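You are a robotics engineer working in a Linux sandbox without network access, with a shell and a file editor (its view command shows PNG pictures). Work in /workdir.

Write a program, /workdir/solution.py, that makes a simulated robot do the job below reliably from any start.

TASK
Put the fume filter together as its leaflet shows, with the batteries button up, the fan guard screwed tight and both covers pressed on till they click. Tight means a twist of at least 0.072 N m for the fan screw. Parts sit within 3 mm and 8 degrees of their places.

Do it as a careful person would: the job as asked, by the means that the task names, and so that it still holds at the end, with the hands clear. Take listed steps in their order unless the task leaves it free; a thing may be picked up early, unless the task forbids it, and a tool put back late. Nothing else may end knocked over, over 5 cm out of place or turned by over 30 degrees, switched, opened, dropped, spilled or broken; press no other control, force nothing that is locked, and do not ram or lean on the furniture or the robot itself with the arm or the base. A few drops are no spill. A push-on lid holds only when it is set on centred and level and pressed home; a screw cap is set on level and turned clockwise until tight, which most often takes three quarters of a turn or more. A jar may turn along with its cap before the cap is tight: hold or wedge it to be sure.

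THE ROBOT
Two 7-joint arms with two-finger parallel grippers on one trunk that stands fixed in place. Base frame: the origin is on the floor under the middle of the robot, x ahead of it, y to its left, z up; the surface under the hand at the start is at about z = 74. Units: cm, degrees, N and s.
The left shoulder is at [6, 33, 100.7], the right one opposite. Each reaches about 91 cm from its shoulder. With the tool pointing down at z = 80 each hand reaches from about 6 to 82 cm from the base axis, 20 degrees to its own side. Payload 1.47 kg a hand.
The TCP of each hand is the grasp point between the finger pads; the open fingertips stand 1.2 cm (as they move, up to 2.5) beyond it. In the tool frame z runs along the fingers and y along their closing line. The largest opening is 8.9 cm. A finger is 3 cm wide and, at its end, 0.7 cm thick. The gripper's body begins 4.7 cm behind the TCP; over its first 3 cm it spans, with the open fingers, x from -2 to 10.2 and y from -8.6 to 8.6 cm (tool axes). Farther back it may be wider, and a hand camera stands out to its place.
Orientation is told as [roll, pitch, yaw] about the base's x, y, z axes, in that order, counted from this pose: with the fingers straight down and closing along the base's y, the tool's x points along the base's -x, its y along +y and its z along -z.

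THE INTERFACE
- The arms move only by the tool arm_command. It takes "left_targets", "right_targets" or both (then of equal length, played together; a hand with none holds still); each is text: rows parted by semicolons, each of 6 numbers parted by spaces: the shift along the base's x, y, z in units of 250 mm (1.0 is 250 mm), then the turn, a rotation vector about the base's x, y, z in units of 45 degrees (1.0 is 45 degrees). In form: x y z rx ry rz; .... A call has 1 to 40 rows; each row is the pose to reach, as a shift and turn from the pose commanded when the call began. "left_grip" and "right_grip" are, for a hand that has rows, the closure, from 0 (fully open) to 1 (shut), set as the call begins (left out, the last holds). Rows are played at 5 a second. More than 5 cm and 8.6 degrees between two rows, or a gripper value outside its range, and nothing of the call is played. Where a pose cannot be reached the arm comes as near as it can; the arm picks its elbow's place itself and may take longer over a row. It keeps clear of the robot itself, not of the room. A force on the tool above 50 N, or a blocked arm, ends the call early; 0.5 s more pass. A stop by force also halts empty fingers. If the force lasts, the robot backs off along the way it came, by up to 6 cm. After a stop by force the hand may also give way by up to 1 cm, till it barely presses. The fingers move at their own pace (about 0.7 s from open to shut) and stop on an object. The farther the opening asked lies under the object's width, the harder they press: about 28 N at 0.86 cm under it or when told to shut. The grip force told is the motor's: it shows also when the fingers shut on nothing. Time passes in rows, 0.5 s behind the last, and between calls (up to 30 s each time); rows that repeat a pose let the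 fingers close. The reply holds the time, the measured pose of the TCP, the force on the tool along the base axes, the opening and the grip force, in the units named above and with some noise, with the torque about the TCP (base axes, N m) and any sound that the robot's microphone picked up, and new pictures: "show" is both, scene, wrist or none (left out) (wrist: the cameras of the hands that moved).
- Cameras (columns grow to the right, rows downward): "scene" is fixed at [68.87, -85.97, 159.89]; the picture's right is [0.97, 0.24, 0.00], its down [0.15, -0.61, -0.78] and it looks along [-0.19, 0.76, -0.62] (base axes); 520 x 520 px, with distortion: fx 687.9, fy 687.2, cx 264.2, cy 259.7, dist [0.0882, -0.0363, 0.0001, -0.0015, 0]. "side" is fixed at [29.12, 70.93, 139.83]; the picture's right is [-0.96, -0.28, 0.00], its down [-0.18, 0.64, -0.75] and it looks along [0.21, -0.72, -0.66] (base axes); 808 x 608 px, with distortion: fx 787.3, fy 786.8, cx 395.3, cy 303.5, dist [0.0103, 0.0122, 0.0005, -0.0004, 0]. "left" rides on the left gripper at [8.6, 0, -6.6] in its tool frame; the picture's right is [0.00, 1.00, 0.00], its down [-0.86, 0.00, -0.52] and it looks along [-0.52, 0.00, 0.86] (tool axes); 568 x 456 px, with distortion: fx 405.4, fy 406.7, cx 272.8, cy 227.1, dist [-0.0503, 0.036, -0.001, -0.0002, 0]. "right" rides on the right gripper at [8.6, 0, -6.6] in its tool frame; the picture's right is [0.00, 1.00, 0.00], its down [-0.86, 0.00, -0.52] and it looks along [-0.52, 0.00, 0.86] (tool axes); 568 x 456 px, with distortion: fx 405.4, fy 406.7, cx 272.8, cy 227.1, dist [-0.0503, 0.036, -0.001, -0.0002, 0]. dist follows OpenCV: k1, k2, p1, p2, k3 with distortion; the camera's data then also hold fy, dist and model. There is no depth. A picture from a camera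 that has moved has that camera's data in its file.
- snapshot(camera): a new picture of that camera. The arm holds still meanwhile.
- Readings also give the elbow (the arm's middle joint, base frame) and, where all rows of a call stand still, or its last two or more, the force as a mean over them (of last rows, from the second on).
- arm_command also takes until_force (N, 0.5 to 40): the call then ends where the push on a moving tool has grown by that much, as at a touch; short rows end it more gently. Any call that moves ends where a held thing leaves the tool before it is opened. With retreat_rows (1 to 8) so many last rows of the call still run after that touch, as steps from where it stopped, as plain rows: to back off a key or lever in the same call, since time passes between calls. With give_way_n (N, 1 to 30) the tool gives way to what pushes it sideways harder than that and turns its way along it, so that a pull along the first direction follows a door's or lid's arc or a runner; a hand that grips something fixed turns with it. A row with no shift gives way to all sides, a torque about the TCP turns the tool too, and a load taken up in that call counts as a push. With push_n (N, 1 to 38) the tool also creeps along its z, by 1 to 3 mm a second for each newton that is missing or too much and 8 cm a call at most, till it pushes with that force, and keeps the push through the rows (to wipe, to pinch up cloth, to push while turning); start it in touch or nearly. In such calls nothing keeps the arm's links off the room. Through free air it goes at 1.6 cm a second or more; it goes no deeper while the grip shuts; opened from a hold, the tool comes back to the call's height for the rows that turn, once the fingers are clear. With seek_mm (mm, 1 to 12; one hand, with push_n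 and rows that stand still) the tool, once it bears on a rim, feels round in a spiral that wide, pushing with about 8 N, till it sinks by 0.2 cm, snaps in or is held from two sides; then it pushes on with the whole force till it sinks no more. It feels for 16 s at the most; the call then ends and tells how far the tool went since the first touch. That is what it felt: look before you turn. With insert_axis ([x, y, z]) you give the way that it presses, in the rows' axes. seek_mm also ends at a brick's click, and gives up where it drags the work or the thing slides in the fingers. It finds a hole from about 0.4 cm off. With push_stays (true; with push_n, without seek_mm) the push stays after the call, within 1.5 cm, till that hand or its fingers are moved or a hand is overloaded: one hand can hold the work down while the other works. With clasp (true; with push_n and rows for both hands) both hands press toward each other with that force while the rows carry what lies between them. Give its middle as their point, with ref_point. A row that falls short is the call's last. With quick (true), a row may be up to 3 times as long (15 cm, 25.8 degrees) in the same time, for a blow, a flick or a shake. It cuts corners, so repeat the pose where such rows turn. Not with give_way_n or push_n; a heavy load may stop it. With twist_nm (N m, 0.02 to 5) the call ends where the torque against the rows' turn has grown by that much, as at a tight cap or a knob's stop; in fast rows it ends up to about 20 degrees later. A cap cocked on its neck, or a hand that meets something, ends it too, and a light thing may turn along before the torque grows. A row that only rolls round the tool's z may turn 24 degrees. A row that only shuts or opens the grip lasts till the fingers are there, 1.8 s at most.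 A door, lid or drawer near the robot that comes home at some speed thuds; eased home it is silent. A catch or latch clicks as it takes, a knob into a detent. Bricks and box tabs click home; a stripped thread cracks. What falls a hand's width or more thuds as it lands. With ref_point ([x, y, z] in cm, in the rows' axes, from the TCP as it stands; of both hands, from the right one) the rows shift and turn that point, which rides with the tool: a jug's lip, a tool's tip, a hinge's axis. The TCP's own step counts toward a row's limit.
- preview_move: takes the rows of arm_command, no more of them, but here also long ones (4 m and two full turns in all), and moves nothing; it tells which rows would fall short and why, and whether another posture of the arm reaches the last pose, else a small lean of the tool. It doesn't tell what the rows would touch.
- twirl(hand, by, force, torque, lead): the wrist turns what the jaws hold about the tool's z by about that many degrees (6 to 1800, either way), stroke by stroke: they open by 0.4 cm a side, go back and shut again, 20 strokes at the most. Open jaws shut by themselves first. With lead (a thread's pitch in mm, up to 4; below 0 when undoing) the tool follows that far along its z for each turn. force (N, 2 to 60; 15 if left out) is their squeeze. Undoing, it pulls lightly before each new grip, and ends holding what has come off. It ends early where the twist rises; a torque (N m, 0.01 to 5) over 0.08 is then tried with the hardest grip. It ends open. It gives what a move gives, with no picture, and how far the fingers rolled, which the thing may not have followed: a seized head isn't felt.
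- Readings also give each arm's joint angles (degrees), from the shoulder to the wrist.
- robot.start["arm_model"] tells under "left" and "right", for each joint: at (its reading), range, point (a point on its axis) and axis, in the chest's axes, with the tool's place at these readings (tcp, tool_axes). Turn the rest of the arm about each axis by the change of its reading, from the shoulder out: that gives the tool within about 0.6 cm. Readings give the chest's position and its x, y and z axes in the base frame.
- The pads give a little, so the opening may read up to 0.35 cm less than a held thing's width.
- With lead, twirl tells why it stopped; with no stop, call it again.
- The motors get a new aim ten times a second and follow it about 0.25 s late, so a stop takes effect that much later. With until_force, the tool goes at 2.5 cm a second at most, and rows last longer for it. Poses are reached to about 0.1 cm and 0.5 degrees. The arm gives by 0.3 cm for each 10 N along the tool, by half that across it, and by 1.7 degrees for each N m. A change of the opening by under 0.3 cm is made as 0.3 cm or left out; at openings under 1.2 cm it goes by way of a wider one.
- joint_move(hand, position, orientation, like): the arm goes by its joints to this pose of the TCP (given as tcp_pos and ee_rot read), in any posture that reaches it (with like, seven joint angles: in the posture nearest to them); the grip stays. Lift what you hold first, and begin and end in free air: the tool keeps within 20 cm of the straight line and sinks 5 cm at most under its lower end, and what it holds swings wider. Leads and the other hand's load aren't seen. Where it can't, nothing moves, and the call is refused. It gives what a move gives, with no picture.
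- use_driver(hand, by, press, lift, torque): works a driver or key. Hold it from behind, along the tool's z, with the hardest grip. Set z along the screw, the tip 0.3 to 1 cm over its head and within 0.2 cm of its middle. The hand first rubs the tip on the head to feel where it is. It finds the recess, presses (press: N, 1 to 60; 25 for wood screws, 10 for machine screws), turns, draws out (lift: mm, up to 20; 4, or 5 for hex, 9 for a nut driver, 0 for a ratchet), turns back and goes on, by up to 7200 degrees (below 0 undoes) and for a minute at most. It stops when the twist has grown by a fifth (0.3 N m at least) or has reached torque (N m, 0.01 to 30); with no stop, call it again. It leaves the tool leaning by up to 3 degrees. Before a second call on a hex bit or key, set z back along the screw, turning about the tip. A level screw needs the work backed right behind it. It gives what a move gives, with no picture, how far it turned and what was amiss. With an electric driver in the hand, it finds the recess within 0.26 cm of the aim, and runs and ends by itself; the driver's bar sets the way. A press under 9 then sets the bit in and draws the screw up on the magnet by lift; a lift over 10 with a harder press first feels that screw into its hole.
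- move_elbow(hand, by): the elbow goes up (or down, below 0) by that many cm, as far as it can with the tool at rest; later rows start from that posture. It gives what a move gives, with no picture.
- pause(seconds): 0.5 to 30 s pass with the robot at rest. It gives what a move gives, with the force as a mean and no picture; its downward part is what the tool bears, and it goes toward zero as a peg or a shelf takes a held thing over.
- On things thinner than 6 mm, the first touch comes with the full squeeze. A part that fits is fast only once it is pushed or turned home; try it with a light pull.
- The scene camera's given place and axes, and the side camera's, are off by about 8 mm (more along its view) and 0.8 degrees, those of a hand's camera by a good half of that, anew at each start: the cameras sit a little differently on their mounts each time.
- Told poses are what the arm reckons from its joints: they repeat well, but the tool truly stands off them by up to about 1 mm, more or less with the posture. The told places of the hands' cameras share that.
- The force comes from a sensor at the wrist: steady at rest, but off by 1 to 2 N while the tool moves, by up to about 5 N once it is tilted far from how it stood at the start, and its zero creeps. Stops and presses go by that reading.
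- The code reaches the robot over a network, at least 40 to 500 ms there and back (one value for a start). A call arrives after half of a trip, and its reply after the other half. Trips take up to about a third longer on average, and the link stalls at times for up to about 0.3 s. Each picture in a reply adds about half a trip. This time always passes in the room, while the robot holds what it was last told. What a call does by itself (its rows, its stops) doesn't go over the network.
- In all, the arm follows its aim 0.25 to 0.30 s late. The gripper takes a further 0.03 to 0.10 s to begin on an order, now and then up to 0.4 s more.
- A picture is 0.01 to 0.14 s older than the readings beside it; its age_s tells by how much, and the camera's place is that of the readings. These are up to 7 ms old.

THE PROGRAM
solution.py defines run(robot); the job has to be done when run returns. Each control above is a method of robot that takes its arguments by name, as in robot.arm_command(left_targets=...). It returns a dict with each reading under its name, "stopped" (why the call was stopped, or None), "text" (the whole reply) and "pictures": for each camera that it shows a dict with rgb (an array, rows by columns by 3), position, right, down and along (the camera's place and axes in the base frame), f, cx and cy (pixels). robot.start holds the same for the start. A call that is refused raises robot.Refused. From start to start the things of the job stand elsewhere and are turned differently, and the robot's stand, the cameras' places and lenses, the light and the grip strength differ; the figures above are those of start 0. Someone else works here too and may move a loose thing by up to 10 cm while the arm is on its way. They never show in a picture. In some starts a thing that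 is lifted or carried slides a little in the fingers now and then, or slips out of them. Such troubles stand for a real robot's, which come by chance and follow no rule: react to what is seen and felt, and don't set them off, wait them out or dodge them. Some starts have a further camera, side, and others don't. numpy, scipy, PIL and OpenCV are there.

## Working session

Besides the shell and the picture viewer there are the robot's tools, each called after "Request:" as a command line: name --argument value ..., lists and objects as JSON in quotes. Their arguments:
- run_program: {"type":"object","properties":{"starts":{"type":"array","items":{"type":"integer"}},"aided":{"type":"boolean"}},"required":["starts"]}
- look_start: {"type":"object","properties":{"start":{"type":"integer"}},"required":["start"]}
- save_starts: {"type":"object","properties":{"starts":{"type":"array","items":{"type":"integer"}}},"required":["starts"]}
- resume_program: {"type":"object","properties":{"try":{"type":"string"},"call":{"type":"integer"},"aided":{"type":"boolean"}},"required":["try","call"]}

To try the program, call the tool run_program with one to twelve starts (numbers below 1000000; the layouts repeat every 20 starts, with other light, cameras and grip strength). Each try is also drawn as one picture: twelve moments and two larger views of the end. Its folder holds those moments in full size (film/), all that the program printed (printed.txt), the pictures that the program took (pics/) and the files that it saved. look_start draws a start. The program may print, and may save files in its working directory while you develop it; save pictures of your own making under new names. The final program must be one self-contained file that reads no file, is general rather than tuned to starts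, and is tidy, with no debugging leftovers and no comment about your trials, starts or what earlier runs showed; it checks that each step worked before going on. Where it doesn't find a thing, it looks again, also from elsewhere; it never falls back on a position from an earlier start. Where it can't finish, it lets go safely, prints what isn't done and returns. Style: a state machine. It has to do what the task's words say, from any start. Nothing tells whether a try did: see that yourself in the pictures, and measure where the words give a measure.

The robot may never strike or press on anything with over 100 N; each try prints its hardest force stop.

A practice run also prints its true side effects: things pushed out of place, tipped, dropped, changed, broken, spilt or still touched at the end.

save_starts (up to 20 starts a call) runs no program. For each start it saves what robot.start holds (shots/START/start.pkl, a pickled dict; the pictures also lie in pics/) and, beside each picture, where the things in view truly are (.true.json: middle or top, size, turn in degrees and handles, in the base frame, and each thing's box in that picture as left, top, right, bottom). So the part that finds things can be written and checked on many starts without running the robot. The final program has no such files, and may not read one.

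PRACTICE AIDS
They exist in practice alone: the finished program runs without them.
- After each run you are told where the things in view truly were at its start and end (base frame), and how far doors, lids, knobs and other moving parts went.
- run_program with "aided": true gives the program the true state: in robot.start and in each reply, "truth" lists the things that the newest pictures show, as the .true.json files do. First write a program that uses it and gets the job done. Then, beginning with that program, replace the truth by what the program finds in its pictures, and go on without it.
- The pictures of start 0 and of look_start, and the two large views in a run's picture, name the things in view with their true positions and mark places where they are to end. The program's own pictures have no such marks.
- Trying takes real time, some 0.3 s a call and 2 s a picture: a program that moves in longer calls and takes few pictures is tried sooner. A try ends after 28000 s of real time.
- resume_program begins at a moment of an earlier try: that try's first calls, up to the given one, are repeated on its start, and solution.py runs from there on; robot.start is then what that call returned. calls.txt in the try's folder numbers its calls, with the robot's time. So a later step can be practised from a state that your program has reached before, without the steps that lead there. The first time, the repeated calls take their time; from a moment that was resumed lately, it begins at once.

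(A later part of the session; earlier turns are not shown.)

```bash
cd /workdir; ls -la . src tmp runs; wc -l src/*.py tmp/*.py
```

```text
.:
total 88
drwxr-xr-x  8 agent agent  4096 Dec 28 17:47 .
drwxr-xr-x 22 root  root   4096 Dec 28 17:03 ..
drwxr-xr-x  2 agent agent  4096 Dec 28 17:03 pics
drwxr-xr-x 13 agent agent  4096 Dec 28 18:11 runs
drwxr-xr-x 22 agent agent  4096 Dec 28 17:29 shots
-rw-r--r--  1 agent agent 57058 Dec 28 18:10 solution.py
drwxr-xr-x  2 agent agent  4096 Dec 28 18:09 src
drwxr-xr-x  3 agent agent  4096 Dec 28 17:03 start0
drwxr-xr-x  2 agent agent  4096 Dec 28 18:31 tmp

runs:
total 52
drwxr-xr-x 13 agent agent 4096 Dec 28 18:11 .
drwxr-xr-x  8 agent agent 4096 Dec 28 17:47 ..
drwxr-xr-x  3 agent agent 4096 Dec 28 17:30 002_start16
drwxr-xr-x  4 agent agent 4096 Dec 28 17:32 003_start16
drwxr-xr-x  4 agent agent 4096 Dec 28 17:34 004_start4
drwxr-xr-x  4 agent agent 4096 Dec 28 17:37 005_start4
drwxr-xr-x  4 agent agent 4096 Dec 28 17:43 006_start8
drwxr-xr-x  4 agent agent 4096 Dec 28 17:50 007_start11
drwxr-xr-x  4 agent agent 4096 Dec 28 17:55 008_start14
drwxr-xr-x  4 agent agent 4096 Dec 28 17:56 008_start18
drwxr-xr-x  4 agent agent 4096 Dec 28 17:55 008_start5
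drwxr-xr-x  4 agent agent 4096 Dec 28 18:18 009_start4
drwxr-xr-x  4 agent agent 4096 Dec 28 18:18 009_start9

src:
total 76
drwxr-xr-x 2 agent agent  4096 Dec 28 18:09 .
drwxr-xr-x 8 agent agent  4096 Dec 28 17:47 ..
-rw-r--r-- 1 agent agent  5327 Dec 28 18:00 a_geometry.py
-rw-r--r-- 1 agent agent  5046 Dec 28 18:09 b_robot_model.py
-rw-r--r-- 1 agent agent 12105 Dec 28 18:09 c_vision.py
-rw-r--r-- 1 agent agent  5537 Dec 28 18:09 d_things.py
-rw-r--r-- 1 agent agent  4754 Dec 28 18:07 e_calibration.py
-rw-r--r-- 1 agent agent 12407 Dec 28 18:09 f_planning.py
-rw-r--r-- 1 agent agent  3792 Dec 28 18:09 g_arm.py
-rw-r--r-- 1 agent agent   190 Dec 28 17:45 head.py

tmp:
total 1300
drwxr-xr-x 2 agent agent    4096 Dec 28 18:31 .
drwxr-xr-x 8 agent agent    4096 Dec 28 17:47 ..
-rw-r--r-- 1 agent agent   49158 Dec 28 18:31 _all.py
-rw-r--r-- 1 agent agent    3225 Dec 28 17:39 base.py
-rw-r--r-- 1 agent agent     296 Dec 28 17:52 build.py
-rw-r--r-- 1 agent agent    2136 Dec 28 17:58 cal.pkl
-rw-r--r-- 1 agent agent    3096 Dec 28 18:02 cal2.pkl
-rw-r--r-- 1 agent agent     619 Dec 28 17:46 cal8.pkl
-rw-r--r-- 1 agent agent    1207 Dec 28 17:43 cam.py
-rw-r--r-- 1 agent agent    2304 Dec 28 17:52 collect.py
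-rw-r--r-- 1 agent agent    1162 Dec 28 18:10 dev.py
-rw-r--r-- 1 agent agent    6202 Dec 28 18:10 exp1.py
-rw-r--r-- 1 agent agent    1026 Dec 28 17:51 fing.py
-rw-r--r-- 1 agent agent    3196 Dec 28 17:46 fit_housing.py
-rw-r--r-- 1 agent agent    1127 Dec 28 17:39 kin.py
-rw-r--r-- 1 agent agent    3368 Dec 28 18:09 lib.py
-rw-r--r-- 1 agent agent 1134759 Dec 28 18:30 m.png
-rw-r--r-- 1 agent agent     781 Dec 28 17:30 mont.py
-rw-r--r-- 1 agent agent      13 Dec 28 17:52 opt.py
-rw-r--r-- 1 agent agent     897 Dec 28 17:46 pnp.py
-rw-r--r-- 1 agent agent     536 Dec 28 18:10 run1.py
-rw-r--r-- 1 agent agent     729 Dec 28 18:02 t_cal.py
-rw-r--r-- 1 agent agent    1808 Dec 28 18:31 t_col.py
-rw-r--r-- 1 agent agent     636 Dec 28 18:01 t_f4.py
-rw-r--r-- 1 agent agent     565 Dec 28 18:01 t_f5.py
-rw-r--r-- 1 agent agent     851 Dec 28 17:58 t_fing.py
-rw-r--r-- 1 agent agent     826 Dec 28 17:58 t_fing2.py
-rw-r--r-- 1 agent agent     827 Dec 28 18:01 t_fing3.py
-rw-r--r-- 1 agent agent     729 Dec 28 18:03 t_m1.py
-rw-r--r-- 1 agent agent    1522 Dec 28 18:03 t_m2.py
-rw-r--r-- 1 agent agent     858 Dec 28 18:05 t_m3.py
-rw-r--r-- 1 agent agent     970 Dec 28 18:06 t_m4.py
-rw-r--r-- 1 agent agent    1471 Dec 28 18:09 t_plan.py
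-rw-r--r-- 1 agent agent     926 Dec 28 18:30 t_s1.py
-rw-r--r-- 1 agent agent     437 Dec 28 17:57 t_spot.py
   150 src/a_geometry.py
   102 src/b_robot_model.py
   264 src/c_vision.py
   130 src/d_things.py
    94 src/e_calibration.py
   249 src/f_planning.py
    90 src/g_arm.py
    10 src/head.py
  1089 tmp/_all.py
    60 tmp/base.py
     5 tmp/build.py
    22 tmp/cam.py
    43 tmp/collect.py
    19 tmp/dev.py
    98 tmp/exp1.py
    18 tmp/fing.py
    57 tmp/fit_housing.py
    22 tmp/kin.py
    51 tmp/lib.py
    14 tmp/mont.py
     1 tmp/opt.py
    16 tmp/pnp.py
     7 tmp/run1.py
    14 tmp/t_cal.py
    32 tmp/t_col.py
    12 tmp/t_f4.py
    10 tmp/t_f5.py
    16 tmp/t_fing.py
    17 tmp/t_fing2.py
    17 tmp/t_fing3.py
    13 tmp/t_m1.py
    23 tmp/t_m2.py
    20 tmp/t_m3.py
    13 tmp/t_m4.py
    23 tmp/t_plan.py
    16 tmp/t_s1.py
     8 tmp/t_spot.py
  2845 total
```

```bash
cd /workdir; cat src/head.py src/a_geometry.py src/b_robot_model.py
```

```text
import functools
import itertools
import math
from dataclasses import dataclass, field

import cv2
import numpy as np
from scipy import ndimage
from scipy.spatial.transform import Rotation

# --------------------------------------------------------------------------- geometry
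# A pose is a 4 x 4 matrix. Lengths are in cm, angles in degrees.

X, Y, Z = np.eye(3)


def unit(v):
    v = np.asarray(v, float)
    return v / np.maximum(np.linalg.norm(v, axis=-1, keepdims=True), 1e-12)


def shift(x=0.0, y=0.0, z=0.0):
    pose = np.eye(4)
    pose[:3, 3] = x, y, z
    return pose


def turn(axis, degrees):
    pose = np.eye(4)
    pose[:3, :3] = cv2.Rodrigues(unit(axis) * math.radians(degrees))[0]
    return pose


def nudge(step):
    """The pose of six numbers: a shift and a rotation vector."""
    pose = shift(*step[:3])
    pose[:3, :3] = cv2.Rodrigues(np.radians(step[3:]))[0]
    return pose


def rotation_vector(matrix):
    return Rotation.from_matrix(matrix[:3, :3]).as_rotvec(degrees=True)


def inverse(pose):
    back = np.eye(4)
    back[:3, :3] = pose[:3, :3].T
    back[:3, 3] = -pose[:3, :3].T @ pose[:3, 3]
    return back


def place(pose, points):
    return np.asarray(points, float) @ pose[:3, :3].T + pose[:3, 3]


def placed_at(pose, point):
    """The same orientation at another point."""
    moved = pose.copy()
    moved[:3, 3] = point
    return moved


def raised(pose, height):
    return shift(z=height) @ pose


def frame(z_axis, y_hint, origin=(0, 0, 0)):
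    z_axis = unit(z_axis)
    x_axis = unit(np.cross(y_hint, z_axis))
    pose = shift(*origin)
    pose[:3, :3] = np.column_stack([x_axis, np.cross(z_axis, x_axis), z_axis])
    return pose


def angle_between(a, b):
    return math.degrees(math.acos(np.clip(np.dot(unit(a), unit(b)), -1.0, 1.0)))


def distance(pose_a, pose_b):
    return float(np.linalg.norm(pose_a[:3, 3] - pose_b[:3, 3]))


def compass(count):
    """Level unit vectors, evenly spread."""
    angles = np.linspace(0, 2 * np.pi, count, endpoint=False)
    return np.c_[np.cos(angles), np.sin(angles), np.zeros(count)]


DOWN = turn(Y, 180)  # the tool at roll, pitch and yaw zero
CUBE = np.array(list(itertools.product((-1.0, 1.0), repeat=3)))


class Boxes:
    """Oriented boxes: middles (n, 3), axes (n, 3, 3) as columns, half sizes (n, 3)."""

    def __init__(self, middles=(), axes=(), halves=()):
        self.middles = np.reshape(middles, (-1, 3)).astype(float)
        self.axes = np.reshape(axes, (-1, 3, 3)).astype(float)
        self.halves = np.reshape(halves, (-1, 3)).astype(float)

    @classmethod
    def spanning(cls, *spans):
        """Boxes along the axes, each given as (x0, x1, y0, y1, z0, z1)."""
        ends = np.reshape(spans, (-1, 3, 2))
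        return cls(ends.mean(2), [np.eye(3)] * len(ends), np.abs(np.diff(ends)) / 2)

    @classmethod
    def bar(cls, start, end, half_width, half_depth, side=X):
        """A box from one point to another, half_depth thick toward side."""
        axes = frame(np.subtract(end, start), side)[:3, :3]
        length = np.linalg.norm(np.subtract(end, start))
        return cls(np.add(start, end) / 2, axes, (half_width, half_depth, length / 2))

    @classmethod
    def rod(cls, radius, low, high):
        """A six-sided prism round the z axis."""
        slab = cls.spanning((-radius, radius, -0.5 * radius, 0.5 * radius, low, high))
        return slab + slab.at(turn(Z, 60)) + slab.at(turn(Z, 120))

    def __add__(self, other):
        return Boxes(np.r_[self.middles, other.middles], np.r_[self.axes, other.axes],
                     np.r_[self.halves, other.halves])

    def at(self, pose):
        return Boxes(place(pose, self.middles), pose[:3, :3] @ self.axes, self.halves)

    def grown(self, margin):
        return Boxes(self.middles, self.axes, self.halves + margin)

    def corners(self):
        return self.middles[:, None] + (CUBE * self.halves[:, None]) @ self.axes.swapaxes(1, 2)

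    def gap(self, other, far=3.0):
        """The least distance to the other boxes, up to far; below zero where they overlap."""
        apart = other.middles[None] - self.middles[:, None]
        spans = [np.abs(b.axes) @ b.halves[..., None] for b in (self, other)]
        near = (np.abs(apart) < spans[0][:, None, :, 0] + spans[1][None, :, :, 0] + far).all(2)
        mine, theirs = np.nonzero(near)
        if not len(mine):
            return far
        a, b = self.axes[mine].swapaxes(1, 2), other.axes[theirs].swapaxes(1, 2)
        crossed = unit(np.cross(a[:, :, None], b[:, None]).reshape(-1, 9, 3) + 1e-9)
        tests = np.concatenate([a, b, crossed], 1)
        gaps = (np.abs(tests @ apart[mine, theirs][..., None])
                - np.abs(tests @ self.axes[mine]) @ self.halves[mine][..., None]
                - np.abs(tests @ other.axes[theirs]) @ other.halves[theirs][..., None])
        return min(far, float(gaps.max(1).min()))

    def hide(self, eye, points):
        """Which points lie behind or in one of the boxes, as seen from eye."""
        if not len(self.middles) or not len(points):
            return np.zeros(len(points), bool)
        origin = (eye - self.middles)[:, None] @ self.axes
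        ray = (points - eye)[None] @ self.axes
        ray = np.where(np.abs(ray) < 1e-9, 1e-9, ray)
        one, two = (-self.halves[:, None] - origin) / ray, (self.halves[:, None] - origin) / ray
        enter, leave = np.minimum(one, two).max(2), np.maximum(one, two).min(2)
        return ((enter < leave) & (enter < 1) & (leave > 0)).any(0)


# --------------------------------------------------------------------------- the robot's shape

HANDS = ("right", "left")
SIDE = {"right": -1.0, "left": 1.0}
OPEN = 8.89
LENS = frame((-0.5158, 0, 0.8567), (-0.8567, 0, -0.5158), (8.6, 0, -6.6))  # camera in the tool
UPPER_ARM, FOREARM, WRIST_OFFSET, WRIST_TO_TCP = (5.25, 29.3), (-7.75, 34.25), 7.6, 24.7
JOINT_RANGE = np.array([[-170, 170], [-110, 112], [-170, 170], [32, 170],
                        [-170, 170], [14, 165], [-168, 168]])
ARM_BASES = Boxes.spanning((-2, 14, 25, 41, 60, 108), (-2, 14, -41, -25, 60, 108), (-12, 14, -45, 45, 0, 75))


def fingertip(width):
    """How far the fingertips stand beyond the TCP at an opening."""
    return math.sqrt(5.5 ** 2 - (width / 2 - 0.9) ** 2) - 3.0


@functools.lru_cache(maxsize=256)
def finger_boxes(width):
    tip, inner = fingertip(width), width / 2
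    boxes = Boxes()
    for side in (-1, 1):
        boxes += Boxes.spanning(
            (-1.55, 1.55, side * inner, side * (inner + 0.72), tip - 1.2, tip),
            (-1.6, 1.6, side * inner, side * (inner + 1.35), tip - 4.4, tip - 1.2))
    return boxes


@functools.lru_cache(maxsize=256)
def hand_boxes(width):
    """The fingers' links, the gripper's body and the camera, in the tool frame."""
    tip, inner = fingertip(width), width / 2
    boxes = Boxes()
    for side in (-1, 1):
        boxes += Boxes.bar((0, side * (inner + 0.7), tip - 3.9),
                           (0, side * (inner + 3.0), tip - 6.6), 1.0, 1.6)
    return (boxes + Boxes.bar((3, 0, -12.8), (8.5, 0, -8.8), 0.7, 0.7, Y)
            + Boxes.spanning((-2.6, 2.6, -5.4, 5.4, -7.7, -4.7), (-3.8, 3.8, -5.4, 5.4, -19, -7.7),
                             (-6.1, -3.0, -2.5, 2.5, -12.3, -7.8))
            + Boxes.spanning((-1.5, 1.5, -1.3, 1.3, -3.0, 0.0)).at(LENS))


def posture(hand, tool):
    """Joint angles with the elbow up and the arm's joints in the room; None out of reach."""
    mirror = np.diag([1.0, -SIDE[hand], 1.0, 1.0])
    tool = mirror @ tool @ mirror
    shoulder, way = np.array([6.0, -33.0, 100.7]), tool[:3, 2]
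    flange = tool[:3, 3] - WRIST_TO_TCP * way - shoulder
    upper, fore = math.hypot(*UPPER_ARM), math.hypot(*FOREARM)
    forearm = unit([flange[0], flange[1], -0.3 * np.linalg.norm(flange)])
    for _ in range(12):
        wrist = flange - WRIST_OFFSET * unit(forearm - forearm @ way * way)
        span = min(np.linalg.norm(wrist), upper + fore - 1e-6)
        bend = math.acos(max(-1.0, (span ** 2 - upper ** 2 - fore ** 2) / (2 * upper * fore)))
        swing = math.atan2(wrist[1], wrist[0])
        lean = (math.atan2(math.hypot(*wrist[:2]), wrist[2])
                - math.atan2(fore * math.sin(bend), upper + fore * math.cos(bend)))
        pitch = lean + bend - math.atan2(*FOREARM)
        out = np.array([math.cos(swing), math.sin(swing), 0.0])
        forearm = unit(0.4 * forearm + math.sin(pitch) * out + math.cos(pitch) * Z)
    swing, pitch, lift = np.degrees([swing, pitch, lean - math.atan2(*UPPER_ARM)])
    rest = (turn(Y, -pitch) @ turn(Z, -swing) @ tool @ turn(Z, 180))[:3, :3]
    angles = np.r_[swing, lift, 0.0, pitch - lift, np.degrees(
        [math.atan2(rest[1, 2], rest[0, 2]), math.acos(min(1.0, rest[2, 2])),
         math.atan2(rest[2, 1], -rest[2, 0])])]
    if (angles < JOINT_RANGE[:, 0]).any() or (angles > JOINT_RANGE[:, 1]).any():
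        return None
    elbow = upper * (math.sin(lean) * out + math.cos(lean) * Z)
    return angles, place(mirror, shoulder + np.array([elbow, wrist, flange]))


def arm_boxes(joints, tool):
    """Forearm and wrist, from the elbow, the wrist's middle and the last joint."""
    elbow, wrist, flange = joints
    across = np.cross(flange - wrist, tool[:3, 2])
    return (Boxes.bar(elbow, wrist, 5.5, 5.5, across)
            + Boxes.bar(wrist - 4.5 * unit(flange - wrist), flange, 4.8, 7.0, across)
            + Boxes.bar(flange - 4 * tool[:3, 2], flange + 7 * tool[:3, 2], 4.2, 4.2, across))


def forward(hand, angles):
    """The tool's pose and the arm's joints, as posture gives them, at these joint angles."""
    mirror = np.diag([1.0, -SIDE[hand], 1.0, 1.0])
    elbow = (shift(6, -33, 100.7) @ turn(Z, angles[0]) @ turn(Y, angles[1]) @ turn(Z, angles[2])
             @ shift(UPPER_ARM[0], 0, UPPER_ARM[1]) @ turn(Y, angles[3]))
    wrist = elbow @ shift(FOREARM[0], 0, FOREARM[1]) @ turn(Z, angles[4]) @ turn(Y, angles[5])
    flange = wrist @ shift(x=-WRIST_OFFSET)
    tool = flange @ turn(Z, angles[6] + 180) @ shift(z=WRIST_TO_TCP)
    return mirror @ tool @ mirror, place(mirror, [p[:3, 3] for p in (elbow, wrist, flange)])


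def facing(hand, yaw, pitch=0.0):
    """The tool pointing down, turned inward by yaw; at a pitch of 31 its camera looks down."""
    return turn(Z, SIDE[hand] * yaw) @ turn(Y, pitch) @ DOWN


def aimed_at(attitude, point, away):
    """The tool's pose, in this attitude, whose camera sees a point from so far away."""
    camera = placed_at(attitude, (0, 0, 0)) @ LENS
    return placed_at(attitude, point - away * camera[:3, 2] - camera[:3, 3])
```

```bash
cd /workdir; cat src/c_vision.py
```

```text
# --------------------------------------------------------------------------- pictures and edges

@dataclass
class Mount:
    """How a hand's camera and its fingers stand off their told poses."""
    camera: np.ndarray = field(default_factory=lambda: np.eye(4))
    tool: np.ndarray = field(default_factory=lambda: np.eye(4))


class View:
    """One picture of a hand camera, with where it was taken."""

    def __init__(self, picture, width, mount):
        self.width, self.mount = width, mount
        self.rgb = picture["rgb"].astype(np.float32)
        self.soft = cv2.GaussianBlur(self.rgb, (0, 0), 1.0)
        self.told = frame(picture["along"], picture["down"], picture["position"])
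        self.focal = np.array([picture["f"], picture.get("fy", picture["f"])])
        self.centre = np.array([picture["cx"], picture["cy"]])
        self.dist = np.array(picture.get("dist", np.zeros(5)), float)
        self.size = np.array(self.rgb.shape[1::-1])

    @property
    def pose(self):
        return self.told @ self.mount.camera

    @property
    def tool(self):
        return self.told @ inverse(LENS) @ self.mount.tool

    @property
    def eye(self):
        return self.pose[:3, 3]

    def project(self, points, camera=None):
        local = place(inverse(self.pose if camera is None else camera), points)
        flat = np.clip(local[..., :2] / np.maximum(local[..., 2:], 0.5), -1.5, 1.5)
        x, y = flat[..., 0], flat[..., 1]
        k1, k2, p1, p2, k3 = self.dist
        r2 = x * x + y * y
        radial = 1 + r2 * (k1 + r2 * (k2 + r2 * k3))
        bent = np.stack([x * radial + 2 * p1 * x * y + p2 * (r2 + 2 * x * x),
                         y * radial + 2 * p2 * x * y + p1 * (r2 + 2 * y * y)], -1)
        return bent * self.focal + self.centre

    def rays(self, pixels):
        matrix = np.array([[self.focal[0], 0, self.centre[0]],
                           [0, self.focal[1], self.centre[1]], [0, 0, 1]])
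        flat = cv2.undistortPoints(np.reshape(pixels, (-1, 1, 2)).astype(float), matrix, self.dist)
        return unit(np.c_[flat[:, 0], np.ones(len(flat))]) @ self.pose[:3, :3].T

    def on_level(self, pixels, height):
        """Where the pixels' rays meet a level plane."""
        rays = self.rays(pixels)
        return self.eye + rays * (height - self.eye[2]) / np.minimum(rays[:, 2:], -0.05)

    def sample(self, pixels, image=None):
        pixels = pixels.astype(np.float32)
        return cv2.remap(self.rgb if image is None else image, pixels[..., 0], pixels[..., 1],
                         cv2.INTER_LINEAR, borderMode=cv2.BORDER_REPLICATE)

    def inside(self, pixels, border=4):
        return ((pixels > border) & (pixels < self.size - 1 - border)).all(-1)

    def fingers(self, margin=0.2):
        inner, tip = self.width / 2, fingertip(self.width)
        links = Boxes.spanning(*((-1.6, 1.6, side * inner, side * (inner + 2), tip - 6, tip - 3.5)
                                 for side in (-1, 1)))
        return (finger_boxes(self.width) + links).grown(margin).at(self.tool)

    def outline(self, boxes):
        """A mask of the pixels that the boxes cover."""
        mask = np.zeros(self.rgb.shape[:2], np.uint8)
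        for corners in self.project(boxes.corners()):
            cv2.fillConvexPoly(mask, cv2.convexHull(np.round(corners).astype(np.int32)), 1)
        return mask

    @property
    def free(self):
        """A mask of the pixels that the hand's own fingers leave free."""
        return 1 - self.outline(self.fingers())


class Edges:
    """Points on edges: each with the edge's way, the normals of the two faces that meet
    there, and the way to its darker side (zero where either side may be darker).
    Between the facets of a round wall an edge shows only as part of the outline."""

    def __init__(self, rows=()):
        self.rows = np.reshape(rows, (-1, 5, 3)).astype(float)
        self.points, self.ways, self.first, self.second, self.dark = self.rows.swapaxes(0, 1)

    def __add__(self, other):
        return Edges(np.r_[self.rows, other.rows])

    def at(self, pose):
        rows = self.rows @ pose[:3, :3].T
        rows[:, 0] += pose[:3, 3]
        return Edges(rows)

    @classmethod
    def line(cls, start, end, first, second, dark=(0, 0, 0), spacing=0.25):
        way = np.subtract(end, start)
        length = np.linalg.norm(way)
        inset = min(0.15 / length, 0.3)
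        steps = np.linspace(inset, 1 - inset, max(2, round(length / spacing)))
        return cls([(start + step * way, way / length, first, second, dark) for step in steps])

    @classmethod
    def ring(cls, middle, radius, dark=0.0, normal=Z, rim=False):
        """A level circle; dark is 1 where its inside is darker, -1 where its outside is."""
        return cls([(middle + radius * out, np.cross(Z, out), normal, out if rim else normal,
                     -dark * out) for out in compass(max(14, round(radius * 25)))])

    @classmethod
    def wall(cls, radius, low, high, dark=0.0, spacing=0.25):
        """A round wall about the z axis, dark as for a ring."""
        outs, edges = compass(36), cls()
        for one, two in zip(outs, np.roll(outs, 1, 0)):
            out = unit(one + two)
            edges += cls.line(radius * out + low * Z, radius * out + high * Z, one, two,
                              -dark * out, spacing)
        return edges

    @classmethod
    def cylinder(cls, radius, low, high, spacing=0.25):
        return (cls.wall(radius, low, high, spacing=spacing) + cls.ring(high * Z, radius, rim=True)
                + cls.ring(low * Z, radius, normal=-Z, rim=True))

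    @classmethod
    def rectangle(cls, middle, length, width, dark=0.0, normal=Z):
        """A level rectangle, dark as for a ring."""
        edges = cls()
        for out, along, reach, half in ((X, Y, length / 2, width / 2), (Y, X, width / 2, length / 2)):
            for side in (-1, 1):
                centre = middle + side * reach * out
                edges += cls.line(centre - half * along, centre + half * along,
                                  normal, normal, -dark * side * out)
        return edges

    @classmethod
    def box(cls, size):
        half, edges = np.diag(size) / 2, cls()
        for axis in range(3):
            for one, two in itertools.product((-1, 1), repeat=2):
                a, b = one * half[axis - 1], two * half[axis - 2]
                edges += cls.line(a + b - half[axis], a + b + half[axis], unit(a), unit(b))
        return edges


@dataclass
class Marks:
    """Edge points of a model and where they were found in one view."""
    view: View
    points: np.ndarray
    pixels: np.ndarray
    normals: np.ndarray
    weights: np.ndarray

    def errors(self, pose, camera=None):
        """How far the model's points lie off the edges found, in pixels."""
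        off = self.view.project(place(pose, self.points), camera) - self.pixels
        return (off * self.normals).sum(1)

    def support(self, pose, tolerance=0.9):
        """How many of the model's points have an edge right there."""
        return float(self.weights @ (np.abs(self.errors(pose)) < tolerance))


def edge_strength(slope, darker):
    """The strength of colour slopes; zero where they darken toward the wrong side."""
    return np.sqrt((slope ** 2).mean(-1)) * (slope.sum(-1) * darker[:, None] <= 0)


def best_slide(view, pixels, normals, darker, slide):
    """The shift of up to slide pixels that lays the whole model best on the picture's edges."""
    steps = np.linspace(-slide, slide, 2 * math.ceil(slide / 1.5) + 1)
    shifts = np.stack(np.meshgrid(steps, steps), -1).reshape(-1, 2)
    some = slice(None, None, 1 + len(pixels) // 160)
    spots, normals = pixels[some, None] + shifts, normals[some, None]
    slope = (view.sample(spots + 1.2 * normals, view.soft)
             - view.sample(spots - 1.2 * normals, view.soft)) / 2.4
    strength = edge_strength(slope, darker[some])
    merit = (strength / (strength + 3)).mean(0) * (1 - 0.04 * (shifts ** 2).sum(1) / slide ** 2)
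    return shifts[merit.argmax()]


def find_marks(view, edges, pose, reach, screens, slide=0):
    """Looks across each visible edge of a model, up to reach pixels, for the picture's edge."""
    seen = edges.at(pose)
    sight = unit(view.eye - seen.points)
    first, second = (seen.first * sight).sum(1), (seen.second * sight).sum(1)
    bend = 1 - (seen.first * seen.second).sum(1)
    facing = np.where((bend > 1e-6) & (bend < 0.1), first * second < 0, np.maximum(first, second) > 0.08)
    pixels = view.project(seen.points)
    keep = facing & view.inside(pixels) & (np.linalg.norm(np.cross(seen.ways, sight), axis=1) > 0.25)
    keep[keep] = ~screens.hide(view.eye, seen.points[keep])
    if not keep.any():
        return Marks(view, np.zeros((0, 3)), np.zeros((0, 2)), np.zeros((0, 2)), np.zeros(0))
    points, pixels = seen.points[keep], pixels[keep]
    ways = unit(view.project(points + 0.01 * seen.ways[keep]) - pixels)
    normals = ways[:, ::-1] * (1, -1)
    darker = np.sign(((view.project(points + 0.01 * seen.dark[keep]) - pixels) * normals).sum(1))
    if slide:
        pixels = pixels + best_slide(view, pixels, normals, darker, slide)
    steps = np.arange(-reach - 3, reach + 3.01, 0.5)
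    across = pixels[:, None] + steps[None, :, None] * normals[:, None]
    profile = sum(view.sample(across + beside * ways[:, None]) for beside in (-2, -0.7, 0.7, 2)) / 4
    strength = edge_strength(2 * ndimage.gaussian_filter1d(profile, 1.6, axis=1, order=1), darker)
    peaks = (strength >= np.roll(strength, 1, 1)) & (strength > np.roll(strength, -1, 1))
    merit = np.sqrt(strength) * np.exp(-0.8 * (steps / reach) ** 2) * peaks * (np.abs(steps) <= reach)
    best, each = np.clip(merit.argmax(1), 1, len(steps) - 2), np.arange(len(points))
    before, top, after = (strength[each, best + k] for k in (-1, 0, 1))
    offset = steps[best] + 0.25 * np.clip((after - before) / (2 * top - before - after + 1e-6), -1, 1)
    weights = np.clip((top - 0.6) / 2.5, 0, 1) * (merit[each, best] > 0)
    return Marks(view, edges.points[keep], pixels + offset[:, None] * normals, normals, weights)


def robust_solve(errors_of, weights, spreads, scale, prior=None, rounds=3):
    """Gauss-Newton for small steps that make the errors (pixels) least, with outliers
    beyond about scale left out. Each step is drawn to -prior as if known to its spread."""
    spreads = np.asarray(spreads, float)
    prior = np.zeros(len(spreads)) if prior is None else prior
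    errors = errors_of(np.zeros(len(spreads)))
    slopes = np.column_stack([(errors_of(1e-3 * way) - errors) / 1e-3 for way in np.eye(len(spreads))])
    step = np.zeros(len(spreads))
    for _ in range(rounds):
        trust = weights / (1 + ((errors + slopes @ step) / scale) ** 2) ** 2
        step = np.linalg.solve(slopes.T * trust @ slopes + np.diag(spreads ** -2.0),
                               -slopes.T * trust @ errors - prior / spreads ** 2)
    return step


FAR = ((5, 25), (4, 8), (3, 0), (3, 0), (2, 0), (2, 0))  # rounds of a fit: reach and slide
NEAR = ((4, 7), (4, 0), (3, 0), (2, 0))


@dataclass
class Fit:
    pose: np.ndarray
    marks: list

    @property
    def count(self):
        return sum(len(marks.points) for marks in self.marks)

    @property
    def share(self):
        """The share of the model's visible edges that the pictures bear out."""
        return sum(marks.support(self.pose) for marks in self.marks) / max(self.count, 12)


def fit_pose(views, edges, guess, spreads, rounds, screens=Boxes()):
    """Moves a model from a guess, good to its spreads, till its edges lie on the pictures'."""
    step = np.zeros(6)
    for reach, slide in rounds:
        marks = [find_marks(view, edges, guess @ nudge(step), reach, screens + view.fingers(), slide)
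                 for view in views]
        step = step + robust_solve(
            lambda more: np.concatenate([m.errors(guess @ nudge(step + more)) for m in marks]),
            np.concatenate([m.weights for m in marks]), spreads, 30 if slide else reach / 2.5, step)
    return Fit(guess @ nudge(step), marks)
```

```bash
cd /workdir; cat src/d_things.py src/e_calibration.py
```

```text
# --------------------------------------------------------------------------- the things
# The housing's frame lies in the middle of its deck, with x toward the fan.

DECK = 78.5            # where the search for the housing begins
BOARD_TOP, TABLE_TOP, COLLAR = -3.6, -4.5, 0.4
FAN_X, SCREW_Y, WELL_X, WELL_Y = 5.5, 2.7, -7.4, 1.2
SLOTS = ((-4.4, 1.08), (-2.5, 1.68), (-0.3, 1.68))
SLOT_LENGTH = 4.68


def housing_edges():
    edges = Edges.rectangle(np.zeros(3), 18.4, 8.0) + Edges.ring(FAN_X * X, 1.99, 1)
    for side in (-1, 1):
        edges += Edges.ring(np.array([FAN_X, side * SCREW_Y, 0]), 0.245, 1)
        edges += Edges.ring(np.array([WELL_X, side * WELL_Y, COLLAR]), 0.935, 1)
    for x, width in SLOTS:
        edges += Edges.rectangle(np.array([x, 0, COLLAR]), width, SLOT_LENGTH, 1)
    return edges


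HOUSING_EDGES = housing_edges()
HOUSING_BOXES = Boxes.spanning((-9.2, 9.2, -4, 4, BOARD_TOP, 0), (-5.2, 1.0, -2.6, 2.6, 0, COLLAR),
                               (-8.7, -6.1, -2.45, 2.45, 0, COLLAR),
                               (2.65, 8.35, -2, 2, 0, COLLAR), (4, 7, -3.75, 3.75, 0, COLLAR))
BOARD = (-33, 33, -22, 11)
BENCH_BOXES = Boxes.spanning((-80, 80, -60, 60, -12, TABLE_TOP), (*BOARD, -6, BOARD_TOP))
BLOCK_BOXES = Boxes.spanning(  # the wooden blocks that are fixed to the board
    (-10.1, 10.1, -3.6, 3.6, BOARD_TOP, -2.9), (-8.8, 8.8, -4.9, 4.9, BOARD_TOP, -2.9),
    (13.6, 19.4, -9.7, -7.3, BOARD_TOP, -2.3), (24.8, 27.2, -10.7, -8.3, BOARD_TOP, -0.6),
    (-27.8, -25.2, -7.2, -4.8, BOARD_TOP, -2.5))
LEAFLET_WIDTH, LEAFLET_LENGTH, LEAFLET_SLOPE = 42.0, 30.0, 62.0
LEAFLET_BOXES = Boxes.spanning((-LEAFLET_WIDTH / 2, LEAFLET_WIDTH / 2, 0, LEAFLET_LENGTH, -1.5, 0))


@dataclass(frozen=True)
class Grip:
    """A way to hold an upright part. The fingers close along its axis `across`; the tool leans
    by tilt and passes the kind's anchor by offset; the fingertips go so deep beyond the anchor."""
    across: int
    tilt: float
    offset: float
    least: float
    most: float
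    cost: float = 0.0
    fits: bool = False  # good for fitting the part into the housing


@dataclass(eq=False)
class Kind:
    name: str
    size: tuple
    edges: Edges
    boxes: Boxes
    turns: list  # the rotations that leave it the same
    grips: list
    anchor: float = 0.0
    rest: np.ndarray = None  # its pose over the surface that it is put down on

    def __post_init__(self):
        if self.rest is None:
            self.rest = shift(z=self.size[2] / 2)

    @property
    def is_round(self):
        return self.turns is ROUND


ROUND = [turn(Z, yaw) for yaw in range(0, 360, 15)]
HALF_TURN = [np.eye(4), turn(Z, 180)]
ANY_END = HALF_TURN + [turn(X, 180), turn(Y, 180)]


def block_grips(height, bite, fitting, across=(0, 1)):
    """Grips of a block, at least bite deep; fitting gives the cost of each axis that may fit it."""
    least, most = bite - height / 2, min(height / 2, 2.4 - height / 2)
    grips = [Grip(axis, 0, offset, least, most, fitting.get(axis, 0.5) + abs(offset), axis in fitting)
             for axis in across for offset in (0, 0.4, -0.4)]
    return grips + [Grip(axis, tilt, offset, min(least, -0.9), 0.6, 1 + abs(tilt) / 30 + abs(offset))
                    for axis in across for tilt in (20, -20, 35, -35, 45, -45, 60, -60)
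                    for offset in (0, 0.6, -0.6)]


def block(name, size, turns, bite, fitting, marks=Edges()):
    half = np.array(size) / 2
    return Kind(name, size, Edges.box(np.array(size) - 0.02) + marks,
                Boxes(np.zeros(3), np.eye(3), half), turns, block_grips(size[2], bite, fitting))


def opening_edges(top, *rings):
    """The openings in the top of the fan or its guard."""
    edges = Edges.ring(top * Z, 2.1, 1)
    for radius, dark in rings:
        edges += Edges.ring(top * Z, radius, dark)
    for side in (-1, 1):
        edges += Edges.ring(np.array([0, side * SCREW_Y, top]), 0.305, 1)
    return edges


HEAD = 1.05  # the middle of a screw's head, along the screw
BATTERY = Kind("battery", (1.8, 1.8, 5.2),
               Edges.cylinder(0.9, -2.57, 2.42) + Edges.ring(2.45 * Z, 0.69),
               Boxes.rod(0.9, -2.6, 2.6), ROUND, block_grips(5.2, 1.0, {1: 0}, (1,)))
FILTER = block("yellow filter", (1.0, 4.6, 5.2), ANY_END, 1.0, {0: 0, 1: 0.6})
CARTRIDGE = block("carbon cartridge", (1.6, 4.6, 5.2), ANY_END, 1.0, {1: 0})
FAN = block("fan", (5.0, 6.8, 1.4), HALF_TURN, 0.6, {0: 0, 1: 0.2}, opening_edges(0.7))
GUARD = block("fan guard", (5.6, 7.4, 0.9), HALF_TURN, 0.45, {0: 0, 1: 0.2},
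              opening_edges(0.45, (1.73, -1), (1.5, 1), (1.17, -1), (0.95, 1)))
BLUE_COVER = block("blue cover", (6.7, 5.7, 2.4), HALF_TURN, 1.0, {1: 0})
GREEN_COVER = block("green cover", (3.1, 5.4, 2.4), HALF_TURN, 1.0, {1: 0})
SCREW = Kind("screw", (0.9, 0.9, 2.6),
             Edges.cylinder(0.45, 0.85, 1.28, 0.1) + Edges.wall(0.24, -1.2, 0.8, spacing=0.12),
             Boxes.rod(0.45, 0.8, 1.3) + Boxes.rod(0.24, -1.3, 0.8), ROUND,
             [Grip(1, tilt, -1.17, 0.15, 0.3, abs(tilt - 30) / 20, True) for tilt in (24, 28, 33, 38)]
             + [Grip(1, side * tilt, side * offset, 0.1, 0.45, 1 + abs(tilt - 83) / 20 + abs(offset) / 4)
                for tilt, offset in ((83, 0), (83, 0.8), (83, -0.8), (60, -1.1), (105, 1.1))
                for side in (1, -1)],
             HEAD, shift(z=0.35) @ turn(Y, 83))


@dataclass(eq=False)
class Part:
    kind: Kind
    pose: np.ndarray
    fitted: bool = False

    @property
    def boxes(self):
        return self.kind.boxes.at(self.pose)


# --------------------------------------------------------------------------- calibration

def finger_edges():
    """The outline of the open fingers as the hand's camera sees it, in the tool frame."""
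    edges = Edges()
    for side in (-1, 1):
        for start, end, dark in FINGER_OUTLINE:
            start, end = (np.add(p, (0, OPEN / 2, fingertip(OPEN))) * (1, side, 1) for p in (start, end))
            edges += Edges.line(start, end, X, -Z, dark * (1, side, 1), 0.1)
    return edges


FINGER_OUTLINE = (((-1.1, 0, -0.095), (1.1, 0, -0.095), -Z), ((-1.48, 0, -0.4), (-1.48, 0, -3.0), X),
                  ((1.6, 0.675, -0.4), (1.6, 0.675, -1.7), -Y), ((1.45, 0.2, -0.082), (1.45, 0.7, -0.082), -Z))
FINGER_EDGES = finger_edges()


def plan_view(view, pose, half_size, scale):
    """A view laid flat on the xy plane of a pose, and where that shows something."""
    xs, ys = (np.arange(-half, half + 1e-6, 1 / scale) for half in half_size)
    points = place(pose, np.stack([*np.meshgrid(xs, ys), np.zeros((len(ys), len(xs)))], -1))
    pixels = view.project(points)
    return view.sample(pixels, view.soft), view.inside(pixels) & (view.sample(pixels, view.free) > 0)


def spot_housing(view):
    """The housing's rough pose in a view and how well it matches, from 0 to 1."""
    scale, half = 5, 34
    middle = view.on_level(view.centre, DECK)[0]
    picture, shown = plan_view(view, shift(*middle), (half, half), scale)
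    shade = np.log(picture[..., 2] + 10)
    shade = np.where(shown, shade, np.median(shade[shown])).astype(np.float32)
    x, y = np.meshgrid(np.arange(-50, 51) / scale, np.arange(-24, 25) / scale)
    pattern = np.where((np.abs(x) < 9.2) & (np.abs(y) < 4), 1.0, 0.5)
    pattern[(np.hypot(x - FAN_X, y) < 2) | (np.hypot(x - WELL_X, np.abs(y) - WELL_Y) < 0.94)] = 0.2
    for slot_x, width in SLOTS:
        pattern[(np.abs(x - slot_x) < width / 2) & (np.abs(y) < SLOT_LENGTH / 2)] = 0.0
    pattern = cv2.GaussianBlur(pattern.astype(np.float32), (0, 0), 0.8)
    grain = np.random.default_rng(0).normal(0, 0.03, shade.shape).astype(np.float32)
    best = (None, 0.0)
    for yaw in range(0, 360, 5):
        spin = cv2.getRotationMatrix2D((half * scale, half * scale), yaw, 1)
        turned = cv2.warpAffine(shade, spin, shade.shape, borderMode=cv2.BORDER_REPLICATE) + grain
        _, match, _, (column, row) = cv2.minMaxLoc(
            cv2.matchTemplate(turned, pattern, cv2.TM_CCOEFF_NORMED))
        if match > best[1]:
            offset = shift((column + 50) / scale - half, (row + 24) / scale - half)
            best = (shift(*middle) @ turn(Z, yaw) @ offset, match)
    return best


def mark_housing(view, housing):
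    """The housing's edges in a view whose camera may sit well off its told place."""
    guesses = [view.pose @ nudge((0, 0, depth, 0, 0, roll)) @ inverse(view.pose) @ housing
               for depth in (-0.7, 0, 0.7) for roll in (-1, 0, 1)]
    fits = [fit_pose([view], HOUSING_EDGES, guess, (3,) * 6, FAR, view.fingers(0.6)) for guess in guesses]
    return max(fits, key=lambda fit: fit.share)


def calibrate(views, housing):
    """Sets one hand's mount from its views of the housing and of its own open fingers.
    Returns the housing's pose, or None where too few views show it."""
    mount = views[0].mount
    fits = [mark_housing(view, housing) for view in views]
    seen = [fit.marks[0] for fit in fits if fit.share > 0.75 and fit.count > 200]
    if len(seen) < 4:
        return None

    spreads = np.ravel([(0.6,) * 6, (0.1, 0.1, 0.04, 0.03, 0.03, 0.1), (2, 2, 1, 0.1, 0.1, 3)]
                       + [(0.04,) * 3 + (0.08,) * 3] * len(seen))

    def errors(values, fingers):
        camera, tool, pose, *wobbles = (nudge(step) for step in values.reshape(-1, 6))
        return np.concatenate(
            [marks.errors(housing @ pose, marks.view.told @ camera @ wobble)
             for marks, wobble in zip(seen, wobbles)]
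            + [marks.errors(inverse(LENS) @ tool, camera) for marks in fingers])

    def improved(values, scale, fingers):
        weights = np.concatenate([marks.weights for marks in seen + fingers])
        values = values + robust_solve(lambda more: errors(values + more, fingers),
                                       weights, spreads, scale, values)
        mount.camera, mount.tool = nudge(values[:6]), nudge(values[6:12])
        return values

    values = np.zeros(len(spreads))
    for scale in (100, 20, 3, 1):
        values = improved(values, scale, [])
    for reach, slide in ((8, 16), (8, 0), (5, 0), (3, 0), (2, 0)):
        fingers = [find_marks(view, FINGER_EDGES, view.tool, reach, Boxes(), slide) for view in views]
        values = improved(values, 0.7 * reach, fingers)
    return housing @ nudge(values[12:18])
```

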